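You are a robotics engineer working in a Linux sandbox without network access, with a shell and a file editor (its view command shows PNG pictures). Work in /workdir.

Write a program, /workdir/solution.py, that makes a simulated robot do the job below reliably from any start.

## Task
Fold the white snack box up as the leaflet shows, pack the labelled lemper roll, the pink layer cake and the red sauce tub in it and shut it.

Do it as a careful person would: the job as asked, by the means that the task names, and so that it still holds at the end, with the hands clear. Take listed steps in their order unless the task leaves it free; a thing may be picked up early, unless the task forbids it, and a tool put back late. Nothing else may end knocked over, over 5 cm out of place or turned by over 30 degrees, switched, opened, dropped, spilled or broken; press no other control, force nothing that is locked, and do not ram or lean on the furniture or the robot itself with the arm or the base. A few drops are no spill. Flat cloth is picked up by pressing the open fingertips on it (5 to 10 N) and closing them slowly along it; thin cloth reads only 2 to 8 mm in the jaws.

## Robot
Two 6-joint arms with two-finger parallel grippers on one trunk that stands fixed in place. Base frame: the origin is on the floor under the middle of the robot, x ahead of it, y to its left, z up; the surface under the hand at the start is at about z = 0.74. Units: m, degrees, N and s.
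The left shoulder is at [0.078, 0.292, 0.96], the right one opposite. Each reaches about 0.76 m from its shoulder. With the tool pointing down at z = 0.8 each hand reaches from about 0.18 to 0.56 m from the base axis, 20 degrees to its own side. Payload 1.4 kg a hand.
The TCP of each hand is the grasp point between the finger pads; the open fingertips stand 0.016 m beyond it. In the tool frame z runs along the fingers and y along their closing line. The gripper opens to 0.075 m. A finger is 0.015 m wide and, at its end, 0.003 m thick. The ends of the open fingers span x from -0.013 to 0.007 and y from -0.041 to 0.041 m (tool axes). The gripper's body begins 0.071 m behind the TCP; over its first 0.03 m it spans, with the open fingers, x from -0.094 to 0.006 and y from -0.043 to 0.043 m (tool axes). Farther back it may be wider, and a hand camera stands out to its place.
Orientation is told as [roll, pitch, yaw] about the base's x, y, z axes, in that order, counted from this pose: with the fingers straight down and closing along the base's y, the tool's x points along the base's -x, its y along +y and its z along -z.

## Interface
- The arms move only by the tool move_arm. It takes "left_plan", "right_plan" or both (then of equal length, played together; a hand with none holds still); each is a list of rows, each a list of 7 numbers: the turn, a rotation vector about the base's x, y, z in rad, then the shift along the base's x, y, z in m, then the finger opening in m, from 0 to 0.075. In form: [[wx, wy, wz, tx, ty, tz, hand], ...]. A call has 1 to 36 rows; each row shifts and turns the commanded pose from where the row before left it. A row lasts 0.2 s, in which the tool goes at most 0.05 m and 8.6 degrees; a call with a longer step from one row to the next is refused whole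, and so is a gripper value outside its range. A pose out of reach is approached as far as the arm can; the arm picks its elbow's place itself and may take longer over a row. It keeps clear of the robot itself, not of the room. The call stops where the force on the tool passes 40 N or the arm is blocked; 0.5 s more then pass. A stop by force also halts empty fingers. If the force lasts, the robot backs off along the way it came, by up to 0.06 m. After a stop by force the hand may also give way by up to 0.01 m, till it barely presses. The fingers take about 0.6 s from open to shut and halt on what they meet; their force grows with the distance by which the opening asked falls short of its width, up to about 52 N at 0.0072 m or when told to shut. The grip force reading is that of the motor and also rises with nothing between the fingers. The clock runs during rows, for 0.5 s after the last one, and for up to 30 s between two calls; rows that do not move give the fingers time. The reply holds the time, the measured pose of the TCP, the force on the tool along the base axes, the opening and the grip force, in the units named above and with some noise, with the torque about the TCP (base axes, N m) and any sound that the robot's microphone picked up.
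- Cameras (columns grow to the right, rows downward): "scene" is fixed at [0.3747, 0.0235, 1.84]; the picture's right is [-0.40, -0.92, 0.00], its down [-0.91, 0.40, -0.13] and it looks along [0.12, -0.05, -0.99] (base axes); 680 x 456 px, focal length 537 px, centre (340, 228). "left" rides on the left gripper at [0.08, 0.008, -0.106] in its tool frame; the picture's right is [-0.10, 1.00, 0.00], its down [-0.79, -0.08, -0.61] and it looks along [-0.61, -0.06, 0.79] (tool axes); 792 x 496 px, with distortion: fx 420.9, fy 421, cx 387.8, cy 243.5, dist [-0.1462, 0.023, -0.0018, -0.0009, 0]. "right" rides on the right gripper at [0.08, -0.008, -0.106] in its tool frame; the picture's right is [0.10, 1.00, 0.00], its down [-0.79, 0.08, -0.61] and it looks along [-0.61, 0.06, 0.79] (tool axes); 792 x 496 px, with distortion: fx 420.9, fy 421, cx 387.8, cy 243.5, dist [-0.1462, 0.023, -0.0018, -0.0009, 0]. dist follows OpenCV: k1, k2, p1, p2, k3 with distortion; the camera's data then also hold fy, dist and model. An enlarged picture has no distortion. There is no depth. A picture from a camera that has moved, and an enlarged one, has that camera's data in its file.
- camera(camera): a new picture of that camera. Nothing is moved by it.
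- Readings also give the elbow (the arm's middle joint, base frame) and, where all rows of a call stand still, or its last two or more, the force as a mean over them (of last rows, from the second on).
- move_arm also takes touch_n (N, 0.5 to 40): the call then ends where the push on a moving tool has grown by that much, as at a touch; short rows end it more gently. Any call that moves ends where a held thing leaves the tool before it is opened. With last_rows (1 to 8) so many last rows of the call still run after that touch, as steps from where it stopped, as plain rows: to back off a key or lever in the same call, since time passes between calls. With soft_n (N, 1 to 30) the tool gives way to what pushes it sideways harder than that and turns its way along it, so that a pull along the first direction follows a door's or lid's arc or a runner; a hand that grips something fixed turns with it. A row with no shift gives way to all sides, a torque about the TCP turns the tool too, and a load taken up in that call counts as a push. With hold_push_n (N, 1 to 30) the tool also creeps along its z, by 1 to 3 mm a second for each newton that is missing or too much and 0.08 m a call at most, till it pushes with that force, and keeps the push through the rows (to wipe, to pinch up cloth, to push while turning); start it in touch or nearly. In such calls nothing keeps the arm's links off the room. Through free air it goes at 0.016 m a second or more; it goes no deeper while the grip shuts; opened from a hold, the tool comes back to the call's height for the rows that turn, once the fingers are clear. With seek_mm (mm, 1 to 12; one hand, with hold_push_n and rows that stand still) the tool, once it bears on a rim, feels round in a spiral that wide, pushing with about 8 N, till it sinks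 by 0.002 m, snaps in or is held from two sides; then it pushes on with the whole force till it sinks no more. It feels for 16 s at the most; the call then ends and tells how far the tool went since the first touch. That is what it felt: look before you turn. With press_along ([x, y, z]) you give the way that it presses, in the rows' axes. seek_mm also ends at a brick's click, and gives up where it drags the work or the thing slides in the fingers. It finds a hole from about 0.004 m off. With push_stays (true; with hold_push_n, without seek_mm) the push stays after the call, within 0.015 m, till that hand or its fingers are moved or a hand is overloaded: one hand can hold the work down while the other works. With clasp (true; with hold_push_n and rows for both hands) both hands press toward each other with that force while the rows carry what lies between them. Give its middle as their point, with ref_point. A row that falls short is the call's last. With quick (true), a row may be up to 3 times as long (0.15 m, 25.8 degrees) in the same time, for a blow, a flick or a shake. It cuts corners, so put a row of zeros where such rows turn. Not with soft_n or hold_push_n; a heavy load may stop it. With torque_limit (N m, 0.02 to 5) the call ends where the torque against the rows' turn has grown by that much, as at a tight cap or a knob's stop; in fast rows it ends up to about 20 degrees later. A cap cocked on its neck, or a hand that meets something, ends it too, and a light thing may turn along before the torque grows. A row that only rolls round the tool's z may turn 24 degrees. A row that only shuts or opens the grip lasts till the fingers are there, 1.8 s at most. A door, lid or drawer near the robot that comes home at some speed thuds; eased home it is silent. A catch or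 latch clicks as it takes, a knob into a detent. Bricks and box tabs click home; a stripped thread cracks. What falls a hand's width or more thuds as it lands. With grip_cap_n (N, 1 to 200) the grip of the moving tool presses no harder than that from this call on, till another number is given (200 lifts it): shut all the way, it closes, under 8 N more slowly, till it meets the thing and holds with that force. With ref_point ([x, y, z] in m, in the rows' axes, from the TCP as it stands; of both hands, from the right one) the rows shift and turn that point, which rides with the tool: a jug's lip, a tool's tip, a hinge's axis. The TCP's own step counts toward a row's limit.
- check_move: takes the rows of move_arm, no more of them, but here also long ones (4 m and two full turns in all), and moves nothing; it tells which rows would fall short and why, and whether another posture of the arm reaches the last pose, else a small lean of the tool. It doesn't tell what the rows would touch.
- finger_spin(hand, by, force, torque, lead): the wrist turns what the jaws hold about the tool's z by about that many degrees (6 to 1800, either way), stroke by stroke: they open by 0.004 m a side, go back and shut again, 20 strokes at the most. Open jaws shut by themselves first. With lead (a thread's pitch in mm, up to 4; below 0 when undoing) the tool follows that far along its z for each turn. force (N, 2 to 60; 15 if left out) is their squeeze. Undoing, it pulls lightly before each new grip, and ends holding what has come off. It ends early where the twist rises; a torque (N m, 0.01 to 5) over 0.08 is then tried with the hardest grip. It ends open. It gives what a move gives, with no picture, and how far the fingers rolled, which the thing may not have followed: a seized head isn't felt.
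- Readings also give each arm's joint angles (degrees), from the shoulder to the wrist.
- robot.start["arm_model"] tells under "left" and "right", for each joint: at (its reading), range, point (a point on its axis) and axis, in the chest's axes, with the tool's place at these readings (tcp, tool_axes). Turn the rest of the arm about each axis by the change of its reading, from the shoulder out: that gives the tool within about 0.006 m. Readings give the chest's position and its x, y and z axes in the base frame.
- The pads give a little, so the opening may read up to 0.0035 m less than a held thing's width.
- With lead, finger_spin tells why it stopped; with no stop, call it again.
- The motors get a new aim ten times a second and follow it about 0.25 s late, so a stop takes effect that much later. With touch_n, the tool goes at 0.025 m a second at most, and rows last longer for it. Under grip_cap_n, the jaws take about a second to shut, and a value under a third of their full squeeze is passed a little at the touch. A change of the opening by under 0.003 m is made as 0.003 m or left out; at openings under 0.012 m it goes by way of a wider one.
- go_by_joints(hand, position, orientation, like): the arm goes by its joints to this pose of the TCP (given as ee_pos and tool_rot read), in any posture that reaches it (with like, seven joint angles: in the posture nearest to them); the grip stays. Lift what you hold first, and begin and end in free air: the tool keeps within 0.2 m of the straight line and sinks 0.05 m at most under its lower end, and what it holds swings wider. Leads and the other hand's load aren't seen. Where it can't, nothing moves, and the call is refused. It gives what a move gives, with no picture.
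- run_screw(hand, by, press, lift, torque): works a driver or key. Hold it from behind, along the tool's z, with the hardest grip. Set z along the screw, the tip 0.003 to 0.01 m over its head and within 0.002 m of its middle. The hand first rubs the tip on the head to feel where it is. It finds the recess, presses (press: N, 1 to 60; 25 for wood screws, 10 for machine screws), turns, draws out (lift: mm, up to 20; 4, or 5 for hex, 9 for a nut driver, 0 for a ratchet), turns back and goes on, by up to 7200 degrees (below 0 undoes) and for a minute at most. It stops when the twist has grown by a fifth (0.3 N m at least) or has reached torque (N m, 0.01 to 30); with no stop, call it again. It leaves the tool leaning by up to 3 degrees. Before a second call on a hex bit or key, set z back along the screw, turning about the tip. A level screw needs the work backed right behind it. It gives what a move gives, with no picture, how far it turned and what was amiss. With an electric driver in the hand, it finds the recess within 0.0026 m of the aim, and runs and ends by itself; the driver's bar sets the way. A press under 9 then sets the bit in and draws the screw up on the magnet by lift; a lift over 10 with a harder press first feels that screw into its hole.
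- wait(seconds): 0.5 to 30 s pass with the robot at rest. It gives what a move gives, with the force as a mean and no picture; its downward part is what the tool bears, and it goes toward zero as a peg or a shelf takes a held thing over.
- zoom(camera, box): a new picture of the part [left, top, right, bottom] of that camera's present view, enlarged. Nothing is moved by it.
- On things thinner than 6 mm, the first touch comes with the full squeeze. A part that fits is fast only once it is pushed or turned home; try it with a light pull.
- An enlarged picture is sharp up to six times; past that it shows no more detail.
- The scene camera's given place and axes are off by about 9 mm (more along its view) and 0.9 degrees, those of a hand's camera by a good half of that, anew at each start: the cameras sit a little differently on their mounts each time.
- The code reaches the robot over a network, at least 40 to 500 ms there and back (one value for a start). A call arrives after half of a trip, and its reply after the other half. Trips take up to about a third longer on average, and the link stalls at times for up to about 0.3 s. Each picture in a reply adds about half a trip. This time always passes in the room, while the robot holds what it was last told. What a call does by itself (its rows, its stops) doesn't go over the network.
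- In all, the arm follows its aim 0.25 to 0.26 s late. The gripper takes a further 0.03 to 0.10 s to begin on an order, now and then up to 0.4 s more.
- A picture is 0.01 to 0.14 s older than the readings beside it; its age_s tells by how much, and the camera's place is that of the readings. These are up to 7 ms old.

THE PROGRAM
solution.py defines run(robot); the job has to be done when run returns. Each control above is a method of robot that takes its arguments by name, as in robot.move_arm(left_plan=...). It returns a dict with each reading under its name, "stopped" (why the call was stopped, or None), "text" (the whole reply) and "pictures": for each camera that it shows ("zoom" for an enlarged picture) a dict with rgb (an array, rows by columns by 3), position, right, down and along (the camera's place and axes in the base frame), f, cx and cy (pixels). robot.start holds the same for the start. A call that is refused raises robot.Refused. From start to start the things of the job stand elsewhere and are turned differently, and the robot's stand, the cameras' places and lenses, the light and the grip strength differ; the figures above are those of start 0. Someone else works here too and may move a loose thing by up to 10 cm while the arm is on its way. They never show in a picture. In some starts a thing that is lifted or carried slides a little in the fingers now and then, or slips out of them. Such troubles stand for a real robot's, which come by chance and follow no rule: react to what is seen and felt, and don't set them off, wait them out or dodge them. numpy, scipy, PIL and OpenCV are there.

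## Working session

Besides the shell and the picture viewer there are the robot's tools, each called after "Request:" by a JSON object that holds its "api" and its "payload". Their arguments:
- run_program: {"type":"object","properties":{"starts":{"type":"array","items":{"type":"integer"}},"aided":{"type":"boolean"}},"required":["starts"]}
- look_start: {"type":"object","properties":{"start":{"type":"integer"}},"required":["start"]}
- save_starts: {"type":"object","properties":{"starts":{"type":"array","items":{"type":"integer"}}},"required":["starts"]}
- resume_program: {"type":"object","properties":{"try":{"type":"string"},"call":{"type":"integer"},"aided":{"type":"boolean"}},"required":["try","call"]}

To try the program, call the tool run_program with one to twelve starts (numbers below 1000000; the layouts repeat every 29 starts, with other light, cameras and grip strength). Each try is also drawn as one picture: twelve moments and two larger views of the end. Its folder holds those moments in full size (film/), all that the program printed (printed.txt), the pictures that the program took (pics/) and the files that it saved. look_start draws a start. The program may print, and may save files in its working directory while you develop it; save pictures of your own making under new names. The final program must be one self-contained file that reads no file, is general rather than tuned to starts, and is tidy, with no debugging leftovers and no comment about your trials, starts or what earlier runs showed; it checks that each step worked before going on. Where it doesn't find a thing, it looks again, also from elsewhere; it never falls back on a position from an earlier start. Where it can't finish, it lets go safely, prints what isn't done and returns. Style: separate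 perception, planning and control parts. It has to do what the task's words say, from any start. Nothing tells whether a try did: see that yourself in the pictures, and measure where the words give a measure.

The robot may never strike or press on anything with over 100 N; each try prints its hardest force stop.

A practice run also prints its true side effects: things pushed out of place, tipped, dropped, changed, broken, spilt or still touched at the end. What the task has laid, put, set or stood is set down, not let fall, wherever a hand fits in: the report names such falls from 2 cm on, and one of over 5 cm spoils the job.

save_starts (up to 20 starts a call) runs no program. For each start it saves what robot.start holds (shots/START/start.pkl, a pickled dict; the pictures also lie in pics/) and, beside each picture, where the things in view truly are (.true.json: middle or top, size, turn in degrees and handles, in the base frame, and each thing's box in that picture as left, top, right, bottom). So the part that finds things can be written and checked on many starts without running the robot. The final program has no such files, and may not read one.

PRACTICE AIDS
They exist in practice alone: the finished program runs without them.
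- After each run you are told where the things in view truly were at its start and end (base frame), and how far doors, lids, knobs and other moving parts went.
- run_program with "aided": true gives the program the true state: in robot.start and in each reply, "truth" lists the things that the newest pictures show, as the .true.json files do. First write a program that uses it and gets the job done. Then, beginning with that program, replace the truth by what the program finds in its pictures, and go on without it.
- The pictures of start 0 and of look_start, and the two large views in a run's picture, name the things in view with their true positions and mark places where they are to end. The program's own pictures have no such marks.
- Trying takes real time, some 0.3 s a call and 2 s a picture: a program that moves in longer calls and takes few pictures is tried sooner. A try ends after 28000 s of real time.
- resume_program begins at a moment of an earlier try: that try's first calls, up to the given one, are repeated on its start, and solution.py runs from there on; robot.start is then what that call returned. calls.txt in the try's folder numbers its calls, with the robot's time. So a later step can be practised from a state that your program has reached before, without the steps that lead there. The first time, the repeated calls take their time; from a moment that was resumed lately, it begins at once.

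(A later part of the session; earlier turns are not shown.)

```bash
cd /workdir && cat src/b_model.py
```

```text
# ----------------------------------------------------------------------------
# The carton. Its frame: x to the right wall, y to the lid, z up from the table; lengths in mm.
# ----------------------------------------------------------------------------
TABLE = 0.74
HALF_CARD = 1.5


class Panel:
    """One face of the blank: its crease (a point and the direction away from it) and its cut edges."""

    def __init__(self, parent, crease, away, *cuts):
        self.parent = parent
        self.crease = vec(*crease, HALF_CARD)
        self.away = vec(*away, 0)
        self.axis = np.cross(self.away, Z)
        self.cuts = [np.array(c, float) for c in cuts]
        corners = np.vstack(self.cuts).astype(np.float32)
        self.hull = cv2.convexHull(corners, clockwise=False)[:, 0].astype(float)

    def mirrored(self, sx, sy, parent):
        flip = vec(sx, sy)
        cuts = [(c * flip)[::int(sx * sy)] for c in self.cuts]
        return Panel(parent, self.crease[:2] * flip, self.away[:2] * flip, *cuts)


def arc(cx, cy, r, a0, a1, n):
    return [(cx + r * cosd(a), cy + r * sind(a)) for a in np.linspace(a0, a1, n)]


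def carton_panels():
    """All panels, parents first. Cut edges run with the card on their left."""
    slots = [[(x - 2.6, y - 13.1), (x - 2.6, y + 13.1), (x + 2.6, y + 13.1), (x + 2.6, y - 13.1), (x - 2.6, y - 13.1)]
             for x in (-91.3, 91.3) for y in (-32.2, 32.2)]
    corners = [[(98.2 * sx, 61.5 * sy)] for sx in (-1, 1) for sy in (-1, 1)]
    P = {'base': Panel(None, (0, 0), (0, 1), *slots, *corners)}
    P['front'] = Panel('base', (0, -61.5), (0, -1), [(-95, -126), (-11, -126)], arc(0, -126, 11, 180, 0, 7),
                       [(11, -126), (95, -126)], [(95, -61.5)], [(-95, -61.5)])
    P['back'] = Panel('base', (0, 61.5), (0, 1), [(95, 126.5), (87, 126.5)], [(-87, 126.5), (-95, 126.5)],
                      [(95, 61.5)], [(-95, 61.5)])
    P['lid'] = Panel('back', (0, 126.5), (0, 1), [(87, 126.5)], [(-87, 126.5)], [(87, 239.4), (87, 246), (82, 246)],
                     [(-82, 246), (-87, 246), (-87, 239.4)])
    P['flap'] = Panel('lid', (0, 246), (0, 1), [(82, 246)] + arc(60, 282.5, 22, 0, 90, 5)
                      + arc(-60, 282.5, 22, 90, 180, 5) + [(-82, 246)])
    ear = Panel(None, (95, 0), (1, 0), [(95, 64.8), (147.8, 64.8), (151.7, 68.8), (151.7, 108.3), (127, 122), (95, 124)])
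    outer = Panel(None, (98.2, 0), (1, 0), [(98.2, -62.9), (163.3, -62.9), (163.3, -58.6)],
                  [(163.3, 58.6), (163.3, 62.9), (98.2, 62.9)])
    rim = Panel(None, (163.3, 0), (1, 0), [(163.3, -58.6), (170, -58.6)], [(170, 58.6), (163.3, 58.6)])
    tab = [(232, 20.3), (235, 22.3), (235, 42.3), (232, 44.5)]
    inner = Panel(None, (170, 0), (1, 0), [(170, -58.6), (232, -55.7)] + [(x, -y) for x, y in tab[::-1]] + tab
                  + [(232, 55.7), (170, 58.6)])
    wing = Panel(None, (87, 0), (1, 0), [(87, 129.2), (95.3, 130.6), (104.7, 134.6), (114.3, 141.6), (124, 151.7),
                                         (133, 163.2), (142.3, 179.6), (142.3, 219.4), (87, 239.4)])
    for s in (1, -1):
        P['front ear', s] = ear.mirrored(s, -1, 'front')
        P['back ear', s] = ear.mirrored(s, 1, 'back')
        P['outer', s] = outer.mirrored(s, 1, 'base')
        P['rim', s] = rim.mirrored(s, 1, ('outer', s))
        P['inner', s] = inner.mirrored(s, 1, ('rim', s))
        P['wing', s] = wing.mirrored(s, 1, 'lid')
    return P


PANELS = carton_panels()
NAMES = list(PANELS)
CREASES = NAMES[1:]


def creases_above(name):
    return [] if name == 'base' else creases_above(PANELS[name].parent) + [name]


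MOVED_BY = np.array([[c in creases_above(n) for c in CREASES] for n in NAMES], float)


class Carton:
    """Where the carton lies, how far each crease is bent (degrees) and which panel is flat on the table."""

    def __init__(self, centre, yaw, bends=None, flat='base'):
        self.centre = vec(centre[0], centre[1], TABLE)
        self.yaw, self.flat = yaw, flat
        self.bends = dict.fromkeys(CREASES, 0.0) if bends is None else dict(bends)

    def bent(self, bends):
        return Carton(self.centre, self.yaw, {**self.bends, **bends}, self.flat)

    def lying_on(self, flat):
        return Carton(self.centre, self.yaw, self.bends, flat)

    def towards(self, other, share):
        bends = {c: v + share * (other.bends[c] - v) for c, v in self.bends.items()}
        return Carton(self.centre + share * (other.centre - self.centre), self.yaw + share * wrap(other.yaw - self.yaw),
                      bends, self.flat)

    def near(self, other, shift, twist):
        return np.linalg.norm(self.centre - other.centre) < shift and abs(wrap(self.yaw - other.yaw)) < twist

    @property
    def axes(self):
        return rot_z(np.radians(self.yaw))

    def at(self, x, y, z=0.0):
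        return self.centre + self.axes @ vec(x, y, z) * MM

    def local(self, p):
        return (p - self.centre) @ self.axes / MM

    def frames(self):
        """For each panel (R, t): its point p of the flat blank (mm) is at R p MM + t."""
        F = {'base': (self.axes, self.centre)}
        for name in CREASES:
            panel = PANELS[name]
            R, t = F[panel.parent]
            fold = turn(panel.axis, self.bends[name])
            F[name] = (R @ fold, t + R @ (panel.crease - fold @ panel.crease) * MM)
        tip, origin = self.axes @ F[self.flat][0].T, F[self.flat][1]
        return {name: (tip @ R, self.centre + tip @ (t - origin)) for name, (R, t) in F.items()}

    def on(self, name, x, y, z=HALF_CARD):
        R, t = self.frames()[name]
        return R @ vec(x, y, z) * MM + t

    def normal(self, name):
        """The direction in which a panel's inner face looks."""
        return self.frames()[name][0][:, 2]

    def pieces(self):
        """The corners of each panel."""
        return [prism(PANELS[name].hull, 0, 2 * HALF_CARD) * MM @ R.T + t for name, (R, t) in self.frames().items()]


def panel_samples(panel, spacing=9.0):
    rim = [a + (b - a) * t for a, b in zip(panel.hull, np.roll(panel.hull, -1, 0))
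           for t in np.arange(0, 1, min(1, spacing / 2 / np.linalg.norm(b - a)))]
    low, high = panel.hull.min(0), panel.hull.max(0)
    grid = [(x, y) for x in np.arange(low[0], high[0], 2 * spacing) for y in np.arange(low[1], high[1], 2 * spacing)
            if cv2.pointPolygonTest(panel.hull.astype(np.float32), (x, y), False) > 0]
    flat = np.array(rim + grid)
    return np.column_stack([flat, np.full(len(flat), HALF_CARD)]) * MM


PANEL_SAMPLES = {name: panel_samples(panel) for name, panel in PANELS.items()}


def carton_points(carton, without=()):
    return np.vstack([PANEL_SAMPLES[n] @ R.T + t for n, (R, t) in carton.frames().items() if n not in without])


# ----------------------------------------------------------------------------
# The snacks. A snack's frame has x across it, y along it and z up from its foot; lengths in mm.
# ----------------------------------------------------------------------------
def prism(outline, *levels):
    return np.array([(x, y, z) for z in levels for x, y in outline], float)


def oblong(width, length):
    return [(sx * width / 2, sy * length / 2) for sx in (-1, 1) for sy in (-1, 1)]


def disc(diameter):
    return arc(0, 0, diameter / 2, 0, 337.5, 16)


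class Snack:
    """Shape and colours of a thing to pack, the grip that it bears (N), and where it stands."""

    def __init__(self, name, body, face, colour, face_colour, squeeze, foot=0 * Z, yaw=0.0):
        self.name, self.body, self.face, self.colour, self.face_colour = name, body, face, colour, face_colour
        self.squeeze, self.foot, self.yaw = squeeze, foot, yaw

    @property
    def size(self):
        return np.ptp(self.body, axis=0) * MM

    @property
    def round(self):
        return abs(self.size[0] - self.size[1]) < MM

    def at(self, foot, yaw):
        return Snack(**{**vars(self), 'foot': np.array(foot, float), 'yaw': yaw})

    def placed(self, points):
        return points * MM @ rot_z(np.radians(self.yaw)).T + self.foot

    def points(self):
        return piece_points([self.placed(self.body)])


SNACKS = [Snack('lemper roll', np.vstack([prism(oblong(38, 60), 7, 27), prism(oblong(26, 58), 0, 34)]),
                prism(oblong(29, 56), 34), 'green', 'pale', 2.5),
          Snack('layer cake', prism(oblong(32, 60), 0, 22), prism(oblong(32, 60), 22), 'pink', 'pink', 2.0),
          Snack('sauce tub', np.vstack([prism(disc(47), 22, 26), prism(disc(40), 0)]), prism(disc(36), 26), 'red', 'pale', 4.5)]


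# ----------------------------------------------------------------------------
# The robot's shape, as convex pieces given by their corners
# ----------------------------------------------------------------------------
def cuboid(xs, ys, zs):
    return np.array([(x, y, z) for x in xs for y in ys for z in zs], float)


def piece_points(pieces):
    """Corners of convex pieces and points on the lines between them."""
    return np.vstack([(c[:, None] * t + c[::3] * (1 - t)).reshape(-1, 3) for c in pieces for t in (0.2, 0.5, 0.8)] + pieces)


def rod(a, b, radius):
    axis = unit(b - a)
    u = unit(np.cross(axis, X if abs(axis[0]) < 0.7 else Y))
    ring = np.array([cosd(t) * u + sind(t) * np.cross(axis, u) for t in range(0, 360, 45)]) * radius
    return np.vstack([a + ring, b + ring])


FINGER = [np.array([(5, 0, 16), (-8, 0, 15), (6, 3, 15), (-8, 3, 15), (11, 0, -58), (11, 22, -58), (-59, 0, -58), (-59, 16, -58)], float),
          np.array([(11, 0, -58), (11, 22, -58), (-59, 0, -58), (-59, 16, -58), (12, 0, -72), (12, 23, -72), (-90, 0, -72), (-90, 16, -72)], float)]
PALM = [cuboid((-94, 6), (-50, 50), (-95, -71)), rod(vec(-44, 0, -90), vec(-44, 0, -140), 34)]
CAMERA_MOUNT = [rod(vec(-20, 0, -125), vec(85, 0, -118), 7), cuboid((72, 106), (-24, 24), (-136, -102))]


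def gripper_pieces(opening):
    """The gripper's pieces in the tool frame (m): fingers, palm, camera."""
    fingers = [(piece + vec(0, opening / MM / 2, 0)) * vec(1, s, 1) for piece in FINGER for s in (1, -1)]
    return [piece * MM for piece in fingers + PALM + CAMERA_MOUNT]


def slider_piece(opening, hand):
    """The plate that carries one finger and reaches across the hand camera's view."""
    ends = (vec(-38, 24) + opening / MM / 2) * SIDE[hand]
    return cuboid((-20, 12), ends, (-80, -66)) * MM


def arm_pieces(hand, q):
    """Wrist motor, wrist, forearm and upper arm in the base frame."""
    _, _, joints, axes = arm_links(hand, q)
    motor = rod(joints[4] - 0.035 * SIDE[hand] * axes[4], joints[4] + 0.098 * SIDE[hand] * axes[4], 0.036)
    return [motor] + [rod(joints[i], joints[i + 1], 0.048) for i in (3, 2, 1)]


def robot_pieces(hand, q, opening):
    p, R = forward(hand, q)
    return [piece @ R.T + p for piece in gripper_pieces(opening)] + arm_pieces(hand, q)
```

```bash
cd /workdir && cat src/c_vision.py
```

```text
# ----------------------------------------------------------------------------
# Perception
# ----------------------------------------------------------------------------
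class View:
    """A picture and the camera that took it."""

    def __init__(self, picture, camera, joints, openings):
        self.camera, self.joints, self.openings = camera, dict(joints), dict(openings)
        self.rgb = np.asarray(picture['rgb'])
        self.place = np.array(picture['position'], float)
        u, _, vt = np.linalg.svd(np.column_stack([picture['right'], picture['down'], picture['along']]))
        self.axes = u @ vt
        self.given = (self.place, self.axes)
        self.focal = vec(picture['f'], picture.get('fy', picture['f']))
        self.centre = vec(picture['cx'], picture['cy']) - 0.5
        self.lens = np.array(picture.get('dist', np.zeros(5)), float)
        self.size = vec(*self.rgb.shape[1::-1])
        self.shade = cv2.GaussianBlur(self.rgb[..., 1:].mean(2).astype(np.float32), (0, 0), 0.6)

    def project(self, points):
        """Pixels and depths of points; the depth is zero for points far outside the view."""
        c = (np.asarray(points) - self.place) @ self.axes
        x, y = np.moveaxis(c[..., :2] / np.maximum(c[..., 2:], 1e-3), -1, 0)
        r2 = x * x + y * y
        k1, k2, p1, p2, _ = self.lens
        scale = 1 + k1 * np.minimum(r2, 2.5) + k2 * np.minimum(r2, 2.5) ** 2
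        bent = np.stack([x * scale + 2 * p1 * x * y + p2 * (r2 + 2 * x * x),
                         y * scale + p1 * (r2 + 2 * y * y) + 2 * p2 * x * y], -1)
        bent = np.where((r2 < 2.5)[..., None], bent, np.stack([x, y], -1) * scale[..., None])
        return bent * self.focal + self.centre, np.where(r2 < 2.5, c[..., 2], 0.0)

    def rays(self, pixels):
        matrix = np.array([[self.focal[0], 0, self.centre[0]], [0, self.focal[1], self.centre[1]], [0, 0, 1]])
        flat = cv2.undistortPointsIter(np.asarray(pixels, float).reshape(-1, 1, 2), matrix, self.lens, None, None,
                                       (cv2.TERM_CRITERIA_COUNT, 20, 0))[:, 0]
        return np.column_stack([flat, np.ones(len(flat))]) @ self.axes.T

    def on_level(self, pixels, z):
        d = self.rays(pixels)
        return self.place + d * ((z - self.place[2]) / np.minimum(d[:, 2:], -1e-6))

    def inside(self, pixels, border=3):
        return ((pixels >= border) & (pixels < self.size - 1 - border)).all(-1)

    def cover(self, pieces, grow=0):
        """Mask of the pixels that convex pieces hide."""
        mask = np.zeros(self.rgb.shape[:2], np.uint8)
        for corners in pieces:
            pairs = (corners[:, None] + (corners - corners[:, None]) * np.linspace(0, 0.5, 4)[:, None, None, None])
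            points = pairs.reshape(-1, 3)
            points = points[(points - self.place) @ self.axes[:, 2] > 0.02]
            if len(points) > 2:
                pixels = np.clip(self.project(points)[0], -4000, 4000).round().astype(np.int32)
                cv2.fillConvexPoly(mask, cv2.convexHull(pixels), 1)
        if grow:
            mask = cv2.dilate(mask, cv2.getStructuringElement(cv2.MORPH_ELLIPSE, (2 * grow + 1, 2 * grow + 1)))
        return mask > 0


def edge_samples(spacing=4.0):
    """Points along all cut edges and both sides of all creases: panel, panel across the crease, place, direction."""
    lines = [(name, name, a, b) for name in NAMES for cut in PANELS[name].cuts for a, b in zip(cut, cut[1:])]
    for name in CREASES:
        panel = PANELS[name]
        away, ends = panel.away[:2], panel.hull[abs((panel.hull - panel.crease[:2]) @ panel.away[:2]) < 0.5]
        a, b = sorted(ends, key=lambda end: end @ panel.axis[:2])
        lines += [(name, panel.parent, a - away, b - away), (panel.parent, name, b + away, a + away)]
    rows = []
    for name, beyond, a, b in lines:
        n = int(round(np.linalg.norm(b - a) / spacing))
        rows += [(NAMES.index(name), NAMES.index(beyond), *(a + (b - a) * (k + 0.5) / n), HALF_CARD, *unit(b - a), 0) for k in range(n)]
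    rows = np.array(rows)
    return rows[:, 0].astype(int), rows[:, 1].astype(int), rows[:, 2:5], rows[:, 5:8]


EDGE_PANEL, EDGE_BEYOND, EDGE_POINT, EDGE_ALONG = edge_samples()
EDGE_CUT = EDGE_BEYOND == EDGE_PANEL


def behind_card(frames, origin, points, sign):
    """Whether a panel lies between the points and the origin (sign -1) or beyond the points (sign 1)."""
    hit = np.zeros(len(points), bool)
    for name in NAMES:
        R, t = frames[name]
        o, p = (origin - t) @ R / MM, (points - t) @ R / MM
        face = HALF_CARD + np.copysign(HALF_CARD, o[2] - HALF_CARD)
        drop = o[2] - p[:, 2]
        share = (o[2] - face) / np.where(abs(drop) < 1e-9, 1e-9, drop)
        cross = o[:2] + (p[:, :2] - o[:2]) * share[:, None]
        hull = PANELS[name].hull
        side = np.roll(hull, -1, 0) - hull
        inward = np.column_stack([-side[:, 1], side[:, 0]]) / np.linalg.norm(side, axis=1)[:, None]
        within = (cross @ inward.T - (hull * inward).sum(1) > -0.3).all(1)
        hit |= within & (share > 0) & (sign * (share - 1) * np.linalg.norm(p - o, axis=1) > 1.0)
    return hit


def carton_edges(view, carton, hidden):
    """The edge samples that the view should show: points, pixels, outward normals, numbers, whether dark lies outside,
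    weights. A crease counts where it is part of the carton's outline."""
    frames = carton.frames()
    axes = np.array([frames[n][0] for n in NAMES])
    R, t = axes[EDGE_PANEL], np.array([frames[n][1] for n in NAMES])[EDGE_PANEL]
    middle = np.einsum('nij,nj->ni', R, EDGE_POINT) * MM + t
    along, normal = np.einsum('nij,nj->ni', R, EDGE_ALONG), R[:, :, 2]
    outward = np.cross(along, normal)
    sight = view.place - middle
    sight /= np.linalg.norm(sight, axis=1)[:, None]
    facing = (sight * normal).sum(1)
    points = middle + normal * np.sign(facing)[:, None] * HALF_CARD * MM
    pixels, depth = view.project(points)
    step = view.project(points + along * MM)[0] - pixels
    across = np.column_stack([step[:, 1], -step[:, 0]]) / (np.linalg.norm(step, axis=1)[:, None] + 1e-9)
    across *= np.sign(((view.project(points + outward * MM)[0] - pixels) * across).sum(1))[:, None]
    outline = (facing < -0.15) & ((sight * axes[EDGE_BEYOND, :, 2]).sum(1) > 0)
    keep = (depth > 0.02) & view.inside(pixels) & np.where(EDGE_CUT, abs(facing) > 0.08, outline)
    keep[keep] &= ~hidden[tuple(pixels[keep].round().astype(int).T[::-1])]
    keep[keep] &= ~behind_card(frames, view.place, points[keep], -1)
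    dark = keep.copy()
    dark[keep] = ~behind_card(frames, view.place, (points + outward * np.where(EDGE_CUT, MM, 3 * MM)[:, None])[keep], 1)
    keep &= EDGE_CUT | dark
    weight = np.minimum(np.linalg.norm(step, axis=1)[keep] * 4 / 6, 1)
    return points[keep], pixels[keep], across[keep], np.flatnonzero(keep), dark[keep], weight


def edge_candidates(shade, pixels, across, reach):
    """Steps in brightness along each normal: their offsets and their signed heights (bright inside is positive)."""
    offsets = np.arange(-reach - 2, reach + 3, dtype=np.float32)
    line = pixels[:, None] + across[:, None] * offsets[:, None]
    side = np.column_stack([across[:, 1], -across[:, 0]])[:, None]
    profile = sum(cv2.remap(shade, (line + side * k).astype(np.float32), None, cv2.INTER_LINEAR,
                            borderMode=cv2.BORDER_REPLICATE) for k in (-1.2, 0, 1.2)) / 3
    slope = profile[:, :-2] - profile[:, 2:]
    bright = np.maximum(profile[:, :-2], profile[:, 2:])[:, 1:-1] + 8
    sign = np.sign(slope[:, 1:-1])
    before, here, after = slope[:, :-2] * sign, slope[:, 1:-1] * sign, slope[:, 2:] * sign
    peak = (here > before) & (here >= after)
    shift = 0.5 * (after - before) / np.maximum(2 * here - before - after, 1e-6)
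    return offsets[2:-2] + np.where(peak, shift, 0), np.where(peak, slope[:, 1:-1] / bright, 0)


FINGER_OUTLINE = np.array([(10.5, 21.9, -60.1), (7.3, 6.2, -13.7), (6.1, 2.15, 14.0), (4.2, 0, 15.9), (-8.2, 0, 14.3),
                           (-37.9, 0, -27.6)])
LINK_MASSES = (1.47, 0.98, 0.47, 0.4, 0.6)


def finger_edges(opening):
    """Points on the outline of both fingers and the outline's direction there, in the tool frame."""
    counts = (24, 12, 2, 6, 20)
    points = np.vstack([a + np.outer(np.linspace(0.08, 0.92, n), b - a)
                        for a, b, n in zip(FINGER_OUTLINE, FINGER_OUTLINE[1:], counts)]) * MM + Y * opening / 2
    along = np.repeat([unit(d) for d in np.diff(FINGER_OUTLINE, axis=0)], counts, 0)
    flip = vec(1, -1, 1)
    return np.vstack([points, points * flip]), np.vstack([along, -along * flip])


def gravity_torques(hand, q):
    _, R, joints, axes = arm_links(hand, q)
    centres = [*((joints[1:4] + joints[2:5]) / 2), joints[4], joints[4] + 0.07 * R[:, 2]]
    moments = [np.cross(c - joints, -9.81 * m * Z) * (np.arange(6) < k)[:, None]
               for k, c, m in zip(range(2, 7), centres, LINK_MASSES)]
    return (sum(moments) * axes).sum(1)


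def pixel_pull(view, points, pixels, across):
    """How far each pixel moves along its normal for each metre that its point moves along x, y, z."""
    return np.stack([((view.project(points + e * 1e-4)[0] - pixels) * across).sum(1) / 1e-4 for e in (X, Y, Z)], 1)


def settle_on_edges(J, offset, strength, weight, sigmas, information, deviation):
    """Step of the parameters that lays predicted edges on found ones, matching ever more narrowly."""
    step = np.zeros(J.shape[1])
    for sigma in np.repeat(sigmas, 2):
        like = strength * np.exp(-0.5 * ((offset - (J @ step)[:, None]) / sigma) ** 2)
        total = like.sum(1)
        target = (like * offset).sum(1) / (total + 1e-9)
        found = total / (total + 0.15)
        w = weight * found / (2 * sigma) ** 2
        H = J.T @ (J * w[:, None]) + information
        step = np.linalg.solve(H, J.T @ (w * target) - information @ deviation)
    return step, H, found


WIDE_SEARCH = ((70, (35, 25, 18, 12)), (25, (10, 7, 5)), (10, (3, 2)), (4, (1.3, 1, 1)))


class Estimate:
    """What is known of the cameras' mounts, the joints' offsets and the carton, with its covariance."""
    MOUNT = {'left': slice(0, 6), 'right': slice(6, 12), 'scene': slice(12, 18)}
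    OFFSETS = {'left': slice(18, 24), 'right': slice(24, 30)}
    PLACE, BENDS, SIZE = slice(30, 33), slice(33, 33 + len(CREASES)), 33 + len(CREASES)

    def __init__(self):
        self.x, self.flat = np.zeros(self.SIZE), 'base'
        hand = [0.004, 0.004, 0.006] + [0.007] * 3
        offsets = list(np.radians([0.8, 1.0, 1.3, 2.2, 1.3, 1.8]))
        self.cov = np.diag(np.square(2 * hand + [0.007, 0.007, 0.012] + [0.012] * 3 + 2 * offsets + [1e-4] * (self.SIZE - 30)))

    def carton(self, x=None):
        x = self.x if x is None else x
        place = x[self.PLACE]
        return Carton(place[:2], np.degrees(place[2]), zip(CREASES, np.degrees(x[self.BENDS])), self.flat)

    def reset(self, i, value, spread):
        self.x[i] = value
        self.cov[i, :] = self.cov[:, i] = 0
        self.cov[i, i] = spread ** 2

    def expect_place(self, centre, yaw, shift, twist):
        for i, value, spread in zip(range(30, 33), (*centre[:2], np.radians(yaw)), (shift, shift, np.radians(twist))):
            self.reset(i, value, spread)

    def doubt_place(self, shift, twist):
        self.cov[self.PLACE, self.PLACE] += np.diag(np.square([shift, shift, np.radians(twist)]))

    def expect_bend(self, crease, degrees, spread):
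        self.reset(33 + CREASES.index(crease), np.radians(degrees), np.radians(spread))

    def doubt_bends(self, creases, spread):
        for crease in creases:
            i = 33 + CREASES.index(crease)
            self.cov[i, i] += np.radians(spread) ** 2

    def mount_spread(self, hand):
        return np.sqrt(np.diag(self.cov)[self.MOUNT[hand]][:3].mean())

    def joint_error(self, hand, q, x=None):
        return (self.x if x is None else x)[self.OFFSETS[hand]] + JOINT_GIVE * gravity_torques(hand, q)

    def aim_view(self, view, x=None):
        """Puts the view where its camera truly is; gives the derivative of that pose (shift, turn) by the state."""
        x = self.x if x is None else x
        mount = x[self.MOUNT[view.camera]]
        G = np.zeros((6, self.SIZE))
        if view.camera == 'scene':
            view.place, view.axes = view.given[0] + mount[:3], exp_rot(mount[3:]) @ view.given[1]
            G[:, self.MOUNT['scene']] = np.eye(6)
            return G
        hand, q = view.camera, view.joints[view.camera]
        p0, R0 = forward(hand, q)
        p, R, joints, axes = arm_links(hand, q + self.joint_error(hand, q, x))
        view.place = p + R @ ((view.given[0] - p0) @ R0 + mount[:3])
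        view.axes = R @ exp_rot(mount[3:]) @ R0.T @ view.given[1]
        G[:, self.MOUNT[hand]] = np.kron(np.eye(2), R)
        G[:, self.OFFSETS[hand]] = np.vstack([np.cross(axes, view.place - joints).T, axes.T])
        return G

    def robot_cover(self, view):
        """The pixels that the arms may hide."""
        self.aim_view(view)
        mask = np.zeros(view.rgb.shape[:2], bool)
        for hand in HANDS:
            q = view.joints[hand] + self.joint_error(hand, view.joints[hand])
            p, R = forward(hand, q)
            pieces = robot_pieces(hand, q, view.openings[hand])
            if hand == view.camera:
                mask |= view.cover(pieces[:5] + [slider_piece(view.openings[hand], hand) @ R.T + p], 7)
            else:
                mask |= view.cover(pieces, 5)
        return mask

    def learn_mount(self, view):
        """Finds a hand camera's place on its gripper from the outline of the fingers; tells how well that fits."""
        hand, part = view.camera, self.MOUNT[view.camera]
        shade = cv2.GaussianBlur(view.rgb[..., 0].astype(np.float32), (0, 0), 0.6)
        information, x, q = np.linalg.inv(self.cov), self.x.copy(), view.joints[hand]
        local, along = finger_edges(view.openings[hand])
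        for reach, sigmas in WIDE_SEARCH:
            G = self.aim_view(view, x)
            p, R = forward(hand, q + self.joint_error(hand, q, x))
            points = local @ R.T + p
            pixels = view.project(points)[0]
            run = view.project(points + along @ R.T * MM)[0] - pixels
            across = np.column_stack([-run[:, 1], run[:, 0]]) / np.linalg.norm(run, axis=1)[:, None]
            offset, height = edge_candidates(shade, pixels, across, reach)
            pull = pixel_pull(view, points, pixels, across)
            J = np.zeros((len(points), self.SIZE))
            J[:, part] = -np.hstack([pull, np.cross(points - view.place, pull)]) @ G[:, part]
            step, H, found = settle_on_edges(J, offset, np.clip((-height - 0.08) / 0.2, 0, 1), 2.0, sigmas,
                                             information, x - self.x)
            x += step
        if found.mean() > 0.55:
            self.x, self.cov = x, np.linalg.inv(H)
        return found.mean()

    def fit_carton(self, view, hidden, start, search):
        """Fits the state to the carton's edges in a view, beginning at the state `start`."""
        wobble = vec(*[0.001] * 3, *[0.003] * 3) * (0.2 if view.camera == 'scene' else 1.0)
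        information = np.zeros((self.SIZE + 6,) * 2)
        information[:-6, :-6], information[-6:, -6:] = np.linalg.inv(self.cov), np.diag(wobble ** -2)
        x, mean = np.r_[start, np.zeros(6)], np.r_[self.x, np.zeros(6)]
        for reach, sigmas in search:
            G = np.hstack([self.aim_view(view, x), np.eye(6)])
            view.place, view.axes = view.place + x[-6:-3], exp_rot(x[-3:]) @ view.axes
            carton = self.carton(x)
            points, pixels, across, sample, dark, weight = carton_edges(view, carton, hidden)
            if len(points) < 12:
                return None
            offset, height = edge_candidates(view.shade, pixels, across, reach)
            pull = pixel_pull(view, points, pixels, across)
            frames = carton.frames()
            hinges = np.array([frames[c][0] @ PANELS[c].crease * MM + frames[c][1] for c in CREASES])
            axes = np.array([frames[c][0] @ PANELS[c].axis for c in CREASES])
            J = -np.hstack([pull, np.cross(points - view.place, pull)]) @ G
            J[:, self.PLACE] = np.column_stack([pull[:, :2], np.cross(points - carton.centre, pull)[:, 2]])
            moved = MOVED_BY[EDGE_PANEL[sample]] - MOVED_BY[NAMES.index(self.flat)]
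            J[:, self.BENDS] = (np.cross(axes, points[:, None] - hinges) * pull[:, None]).sum(2) * moved
            step, H, found = settle_on_edges(J, offset, edge_strength(height, dark), weight, sigmas, information, x - mean)
            x += step
        return Fit(x[:-6], np.linalg.inv(H)[:-6, :-6], pixels, found, weight)

    def scan_bend(self, view, hidden, crease, angles):
        """For each angle of a crease, how strongly the view shows the edges that would follow from it."""
        self.aim_view(view)
        column, evidence = CREASES.index(crease), []
        moved = MOVED_BY[:, column] != MOVED_BY[NAMES.index(self.flat), column]
        for angle in angles:
            points, pixels, across, sample, dark, weight = carton_edges(view, self.carton().bent({crease: angle}), hidden)
            own = moved[EDGE_PANEL[sample]] & EDGE_CUT[sample]
            if own.sum() < 4:
                evidence.append(0.0)
                continue
            slack = np.clip(0.0025 * view.focal[0] / np.linalg.norm(points[own] - view.place, axis=1), 1.5, 8)[:, None]
            offset, height = edge_candidates(view.shade, pixels[own], across[own], 16)
            like = (edge_strength(height, dark[own]) * np.exp(-0.5 * (offset / slack) ** 2)).max(1)
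            evidence.append(weight[own] @ (like - 0.3))
        return np.array(evidence)

    def scan_outline(self, view, tints, hidden, crease, angles):
        """For each angle of a crease, how much more card than table the view shows within the carton's outline."""
        gain = (1.0 * tints['pale'] - tints['wood']) * ~hidden
        return np.array([gain[view.cover(self.carton().bent({crease: angle}).pieces())].sum() for angle in angles])

    def accept(self, fit):
        self.x, self.cov = fit.x, (fit.cov + fit.cov.T) / 2


def edge_strength(height, dark):
    return np.where(dark[:, None], np.clip((height - 0.08) / 0.25, 0, 1), np.clip((abs(height) - 0.025) / 0.08, 0, 1))


class Fit:
    """A state of the estimate with its covariance, and the share of the expected edges that it finds in a view."""

    def __init__(self, x, cov, pixels, found, weight):
        self.x, self.cov, self.pixels, self.found, self.weight = x, cov, pixels, found, weight
        self.score = found @ weight / weight.sum()


MAP_CORNER, MAP_CELL = vec(-0.1, -0.9), 0.004
MAP_POINTS = np.moveaxis(np.mgrid[:275, :425, :1], 0, -1)[:, :, 0] * MAP_CELL + vec(*MAP_CORNER, TABLE)


def table_map(view, image):
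    """The image as it lies on the table's level; rows run along x, columns along y."""
    pixels, depth = view.project(MAP_POINTS)
    return cv2.remap(image.astype(np.float32), pixels.astype(np.float32), None, cv2.INTER_LINEAR) * (depth > 0)


def round_kernel(radius):
    return cv2.getStructuringElement(cv2.MORPH_ELLIPSE, (2 * int(radius) + 1,) * 2)


def find_carton(view, hidden, guess, twists):
    """The carton, shifted and turned so that its outline best matches the pale area of a view; None unless it matches
    well, and clearly better than the other way round."""
    rgb = cv2.GaussianBlur(view.rgb.astype(np.float32), (0, 0), 0.7)
    white = np.percentile(rgb.min(2), 92)
    pale = table_map(view, np.clip((rgb.min(2) / white - 0.58) / 0.1, -1, 1) * ~hidden).astype(np.float32)
    half, matches = 82, []
    for twist in twists:
        carton = Carton(guess.centre, guess.yaw + twist, guess.bends, guess.flat)
        shape = np.zeros((2 * half + 1,) * 2, np.uint8)
        for corners in carton.pieces():
            cells = (view.on_level(view.project(corners)[0], TABLE) - guess.centre)[:, 1::-1] / MAP_CELL + half
            cv2.fillConvexPoly(shape, cv2.convexHull((cells * 16).round().astype(np.int32)), 1, shift=4)
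        rim = cv2.dilate(shape, np.ones((7, 7), np.uint8)) - shape
        band = shape - cv2.erode(shape, np.ones((7, 7), np.uint8))
        template = (band / band.sum() + shape / shape.sum() - 2 * (rim / rim.sum())).astype(np.float32) / 4
        score = cv2.matchTemplate(pale, template, cv2.TM_CCORR)
        i, j = np.unravel_index(score.argmax(), score.shape)
        matches.append((score[i, j], Carton(MAP_POINTS[i + half, j + half], carton.yaw, guess.bends, guess.flat)))
    score, best = max(matches, key=lambda pair: pair[0])
    rivals = [1.25 * other for other, carton in matches if abs(wrap(carton.yaw - best.yaw)) > 90]
    return best if score > max(rivals + [0.25]) else None


TINTS = {'pale': [(0.0, 0.0)], 'wood': [(0.29, -0.22)], 'pink': [(0.72, 0.25), (0.32, 0.15)], 'red': [(0.68, -0.17)],
         'green': [(-0.05, -0.4)], 'lilac': [(0.11, 0.11)]}


def card_colour(view, hidden, carton):
    pixels, depth = view.project(carton_points(carton))
    columns, rows = pixels[view.inside(pixels) & (depth > 0)].round().astype(int).T
    return np.median(view.rgb[rows, columns][~hidden[rows, columns]], 0) + 4


def tint_masks(view, white):
    """Sorts the pixels by their red and blue against their green, with the card's colour as white."""
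    rgb = (cv2.GaussianBlur(view.rgb.astype(np.float32), (0, 0), 0.8) + 4) / white
    ratios = np.log(rgb[..., ::2] / rgb[..., 1:2])
    nearest = np.argmin([np.min([((ratios - tint) ** 2).sum(2) for tint in shades], 0) for shades in TINTS.values()], 0)
    return {name: nearest == i for i, name in enumerate(TINTS)}


class Tabletop:
    """The table as far as it has been seen: its extent, its bare places and the large things on it."""

    def __init__(self):
        self.bare = self.covered = self.extent = np.zeros(MAP_POINTS.shape[:2], bool)
        self.fixtures = np.zeros((0, 3))

    def add(self, view, tints, hidden):
        near = np.linalg.norm(MAP_POINTS - view.place, axis=2) < (9 if view.camera == 'scene' else 0.55)
        wood = cv2.morphologyEx(tints['wood'].astype(np.uint8), cv2.MORPH_OPEN, round_kernel(2)) > 0
        self.bare = self.bare | (table_map(view, wood & ~hidden) > 0.5) & near
        self.covered = self.covered | (table_map(view, ~wood & ~hidden) > 0.5) & near

    def conclude(self, carton):
        blank = np.zeros(self.bare.shape, np.uint8)
        blank[self.cells(carton_points(carton))] = 1
        blank = cv2.dilate(blank, round_kernel(5))
        solid = cv2.morphologyEx(self.bare.astype(np.uint8), cv2.MORPH_OPEN, round_kernel(4)) > 0
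        labels = cv2.connectedComponents((cv2.dilate(solid.astype(np.uint8), round_kernel(8)) | blank))[1]
        table = (labels == labels[self.cells(carton.centre)]) & solid
        extent = cv2.fillConvexPoly(0 * blank, cv2.convexHull(cv2.findNonZero(table.astype(np.uint8))), 1)
        large = cv2.morphologyEx((self.covered & ~self.bare & (blank == 0)).astype(np.uint8), cv2.MORPH_OPEN, round_kernel(9))
        large &= cv2.erode(extent, round_kernel(4)) & (MAP_POINTS[..., 0] > 0.27)
        self.extent = cv2.distanceTransform(extent, cv2.DIST_L2, 5) * MAP_CELL
        self.fixtures = MAP_POINTS[::2, ::2][large[::2, ::2] > 0]

    @staticmethod
    def cells(points):
        cells = ((points[..., :2] - MAP_CORNER) / MAP_CELL).round().astype(int)
        return tuple(np.moveaxis(np.clip(cells, 0, np.array(MAP_POINTS.shape[:2]) - 1), -1, 0))

    def inset(self, points):
        """How far points lie inside the table's edge."""
        return self.extent[self.cells(points)]

    def overrun(self, carton, clearance=0.012):
        """How far the carton would have to come nearer to keep clear of what stands behind it."""
        points = carton_points(carton)[::3]
        behind = self.fixtures[self.fixtures[:, 0] > 0.55]
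        beside = abs(points[:, None, 1] - behind[:, 1]) < clearance
        return np.max((points[:, None, 0] + clearance - behind[:, 0])[beside], initial=0.0)

    def obstacles(self):
        """Points of the large things, taken to rise steeply from their feet."""
        return np.vstack([self.fixtures[::3] + vec(0.6, 0, 1) * h for h in (0, 0.03, 0.06, 0.1, 0.15, 0.2)])


def fit_snack(view, gains, snack):
    """Shifts and turns a snack till its face and its body cover the most gain; gives it and its mean gain.
    It may leave the table a little along the line of sight, for the camera's height is not known exactly."""
    def outlines_at(pose):
        return [view.project(snack.at(pose[:3], pose[3]).placed(part))[0] for part in (snack.body, snack.face)]

    def gain(pose):
        outlines = outlines_at(pose)
        corner = np.maximum(outlines[0].min(0).astype(int), 0)
        window = np.s_[corner[1]:max(int(outlines[0][:, 1].max()) + 2, 0), corner[0]:max(int(outlines[0][:, 0].max()) + 2, 0)]
        parts = np.zeros(gains[0][window].shape, np.uint8)
        if not parts.size:
            return -1.0
        for i, outline in enumerate(outlines):
            cv2.fillConvexPoly(parts, cv2.convexHull(((outline - corner) * 16).round().astype(np.int32)), i + 1, shift=4)
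        return sum(g[window][parts == i + 1].sum() for i, g in enumerate(gains)) / area - ((pose[2] - TABLE) / 0.018) ** 2

    steps = [vec(1, 0, 0, 0), vec(0, 1, 0, 0), vec(*unit(snack.foot - view.place), 0)] + [vec(0, 0, 0, 1500)] * (not snack.round)
    moves = [sign * step for step in steps for sign in (1, -1)]
    starts = [vec(*snack.foot, yaw) for yaw in ([0] if snack.round else range(0, 180, 45))]
    area = np.mean([cv2.contourArea(cv2.convexHull(outlines_at(pose)[0].astype(np.float32))) for pose in starts]) + 1
    results = []
    for pose in starts:
        best = gain(pose)
        for step in (0.012, 0.006, 0.003, 0.0015, 0.0007):
            for _ in range(8):
                score, trial = max(((gain(pose + move * step), pose + move * step) for move in moves), key=lambda pair: pair[0])
                if score <= best:
                    break
                best, pose = score, trial
        results.append((best, *pose))
    score, x, y, _, yaw = max(results)
    return snack.at((x, y, TABLE), yaw), score


def snack_seeds(view, own, snack, tabletop):
    """The places of the largest patches of a snack's colour that are not too large for it."""
    count, labels, _, centres = cv2.connectedComponentsWithStats(cv2.dilate(own.astype(np.uint8), round_kernel(4)))
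    seeds = []
    for i in range(1, count):
        foot = view.on_level(centres[i], TABLE + snack.size[2] / 2)[0] - Z * snack.size[2] / 2
        area = (own & (labels == i)).sum() * (np.linalg.norm(foot - view.place) / view.focal[0]) ** 2
        if tabletop.inset(foot) > 0 and 0.04 < area / snack.size[:2].prod() < 2.5:
            seeds.append((area, *foot))
    return [foot for _, *foot in sorted(seeds)[-4:]]


def find_snack(view, tints, hidden, card, snack, tabletop, in_place):
    """The snack where a view shows it, and how well it fits; `card` masks the carton, whose white is no label.
    Looked for only `in_place` and from above, it may have its colour washed out by a highlight."""
    own, pale = tints[snack.colour] & ~hidden, tints['pale'] & ~card | tints['lilac']
    if snack.face_colour == 'pale':
        faint = own | tints['red'] | tints['pale'] & card
        gains = [1.0 * own + 0.1 * pale - tints['wood'], 1.0 * pale + 0.5 * faint - 0.5 * tints['wood']]
    else:
        layers = own | tints['green'] | tints['red']
        shine = in_place * np.interp(unit(view.place - snack.foot)[2], (0.6, 0.9), (0.35, 1.2))
        gains = [1.1 * layers - 0.1 - 0.25 * tints['wood'], 1.5 * own + shine * pale - 0.5]
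        own = layers | pale & (shine > 0.5) if in_place else own
    gains, best = [g * ~hidden for g in gains], (None, 0.0)
    for foot in [snack.foot] if in_place else snack_seeds(view, own, snack, tabletop):
        found, score = fit_snack(view, gains, snack.at(foot, 0))
        inside = view.cover([found.placed(found.body)])
        if own[inside].sum() > inside.sum() * (0.06 if snack.colour == 'green' else 0.22) and score > best[1]:
            best = (found, score)
    return best
```

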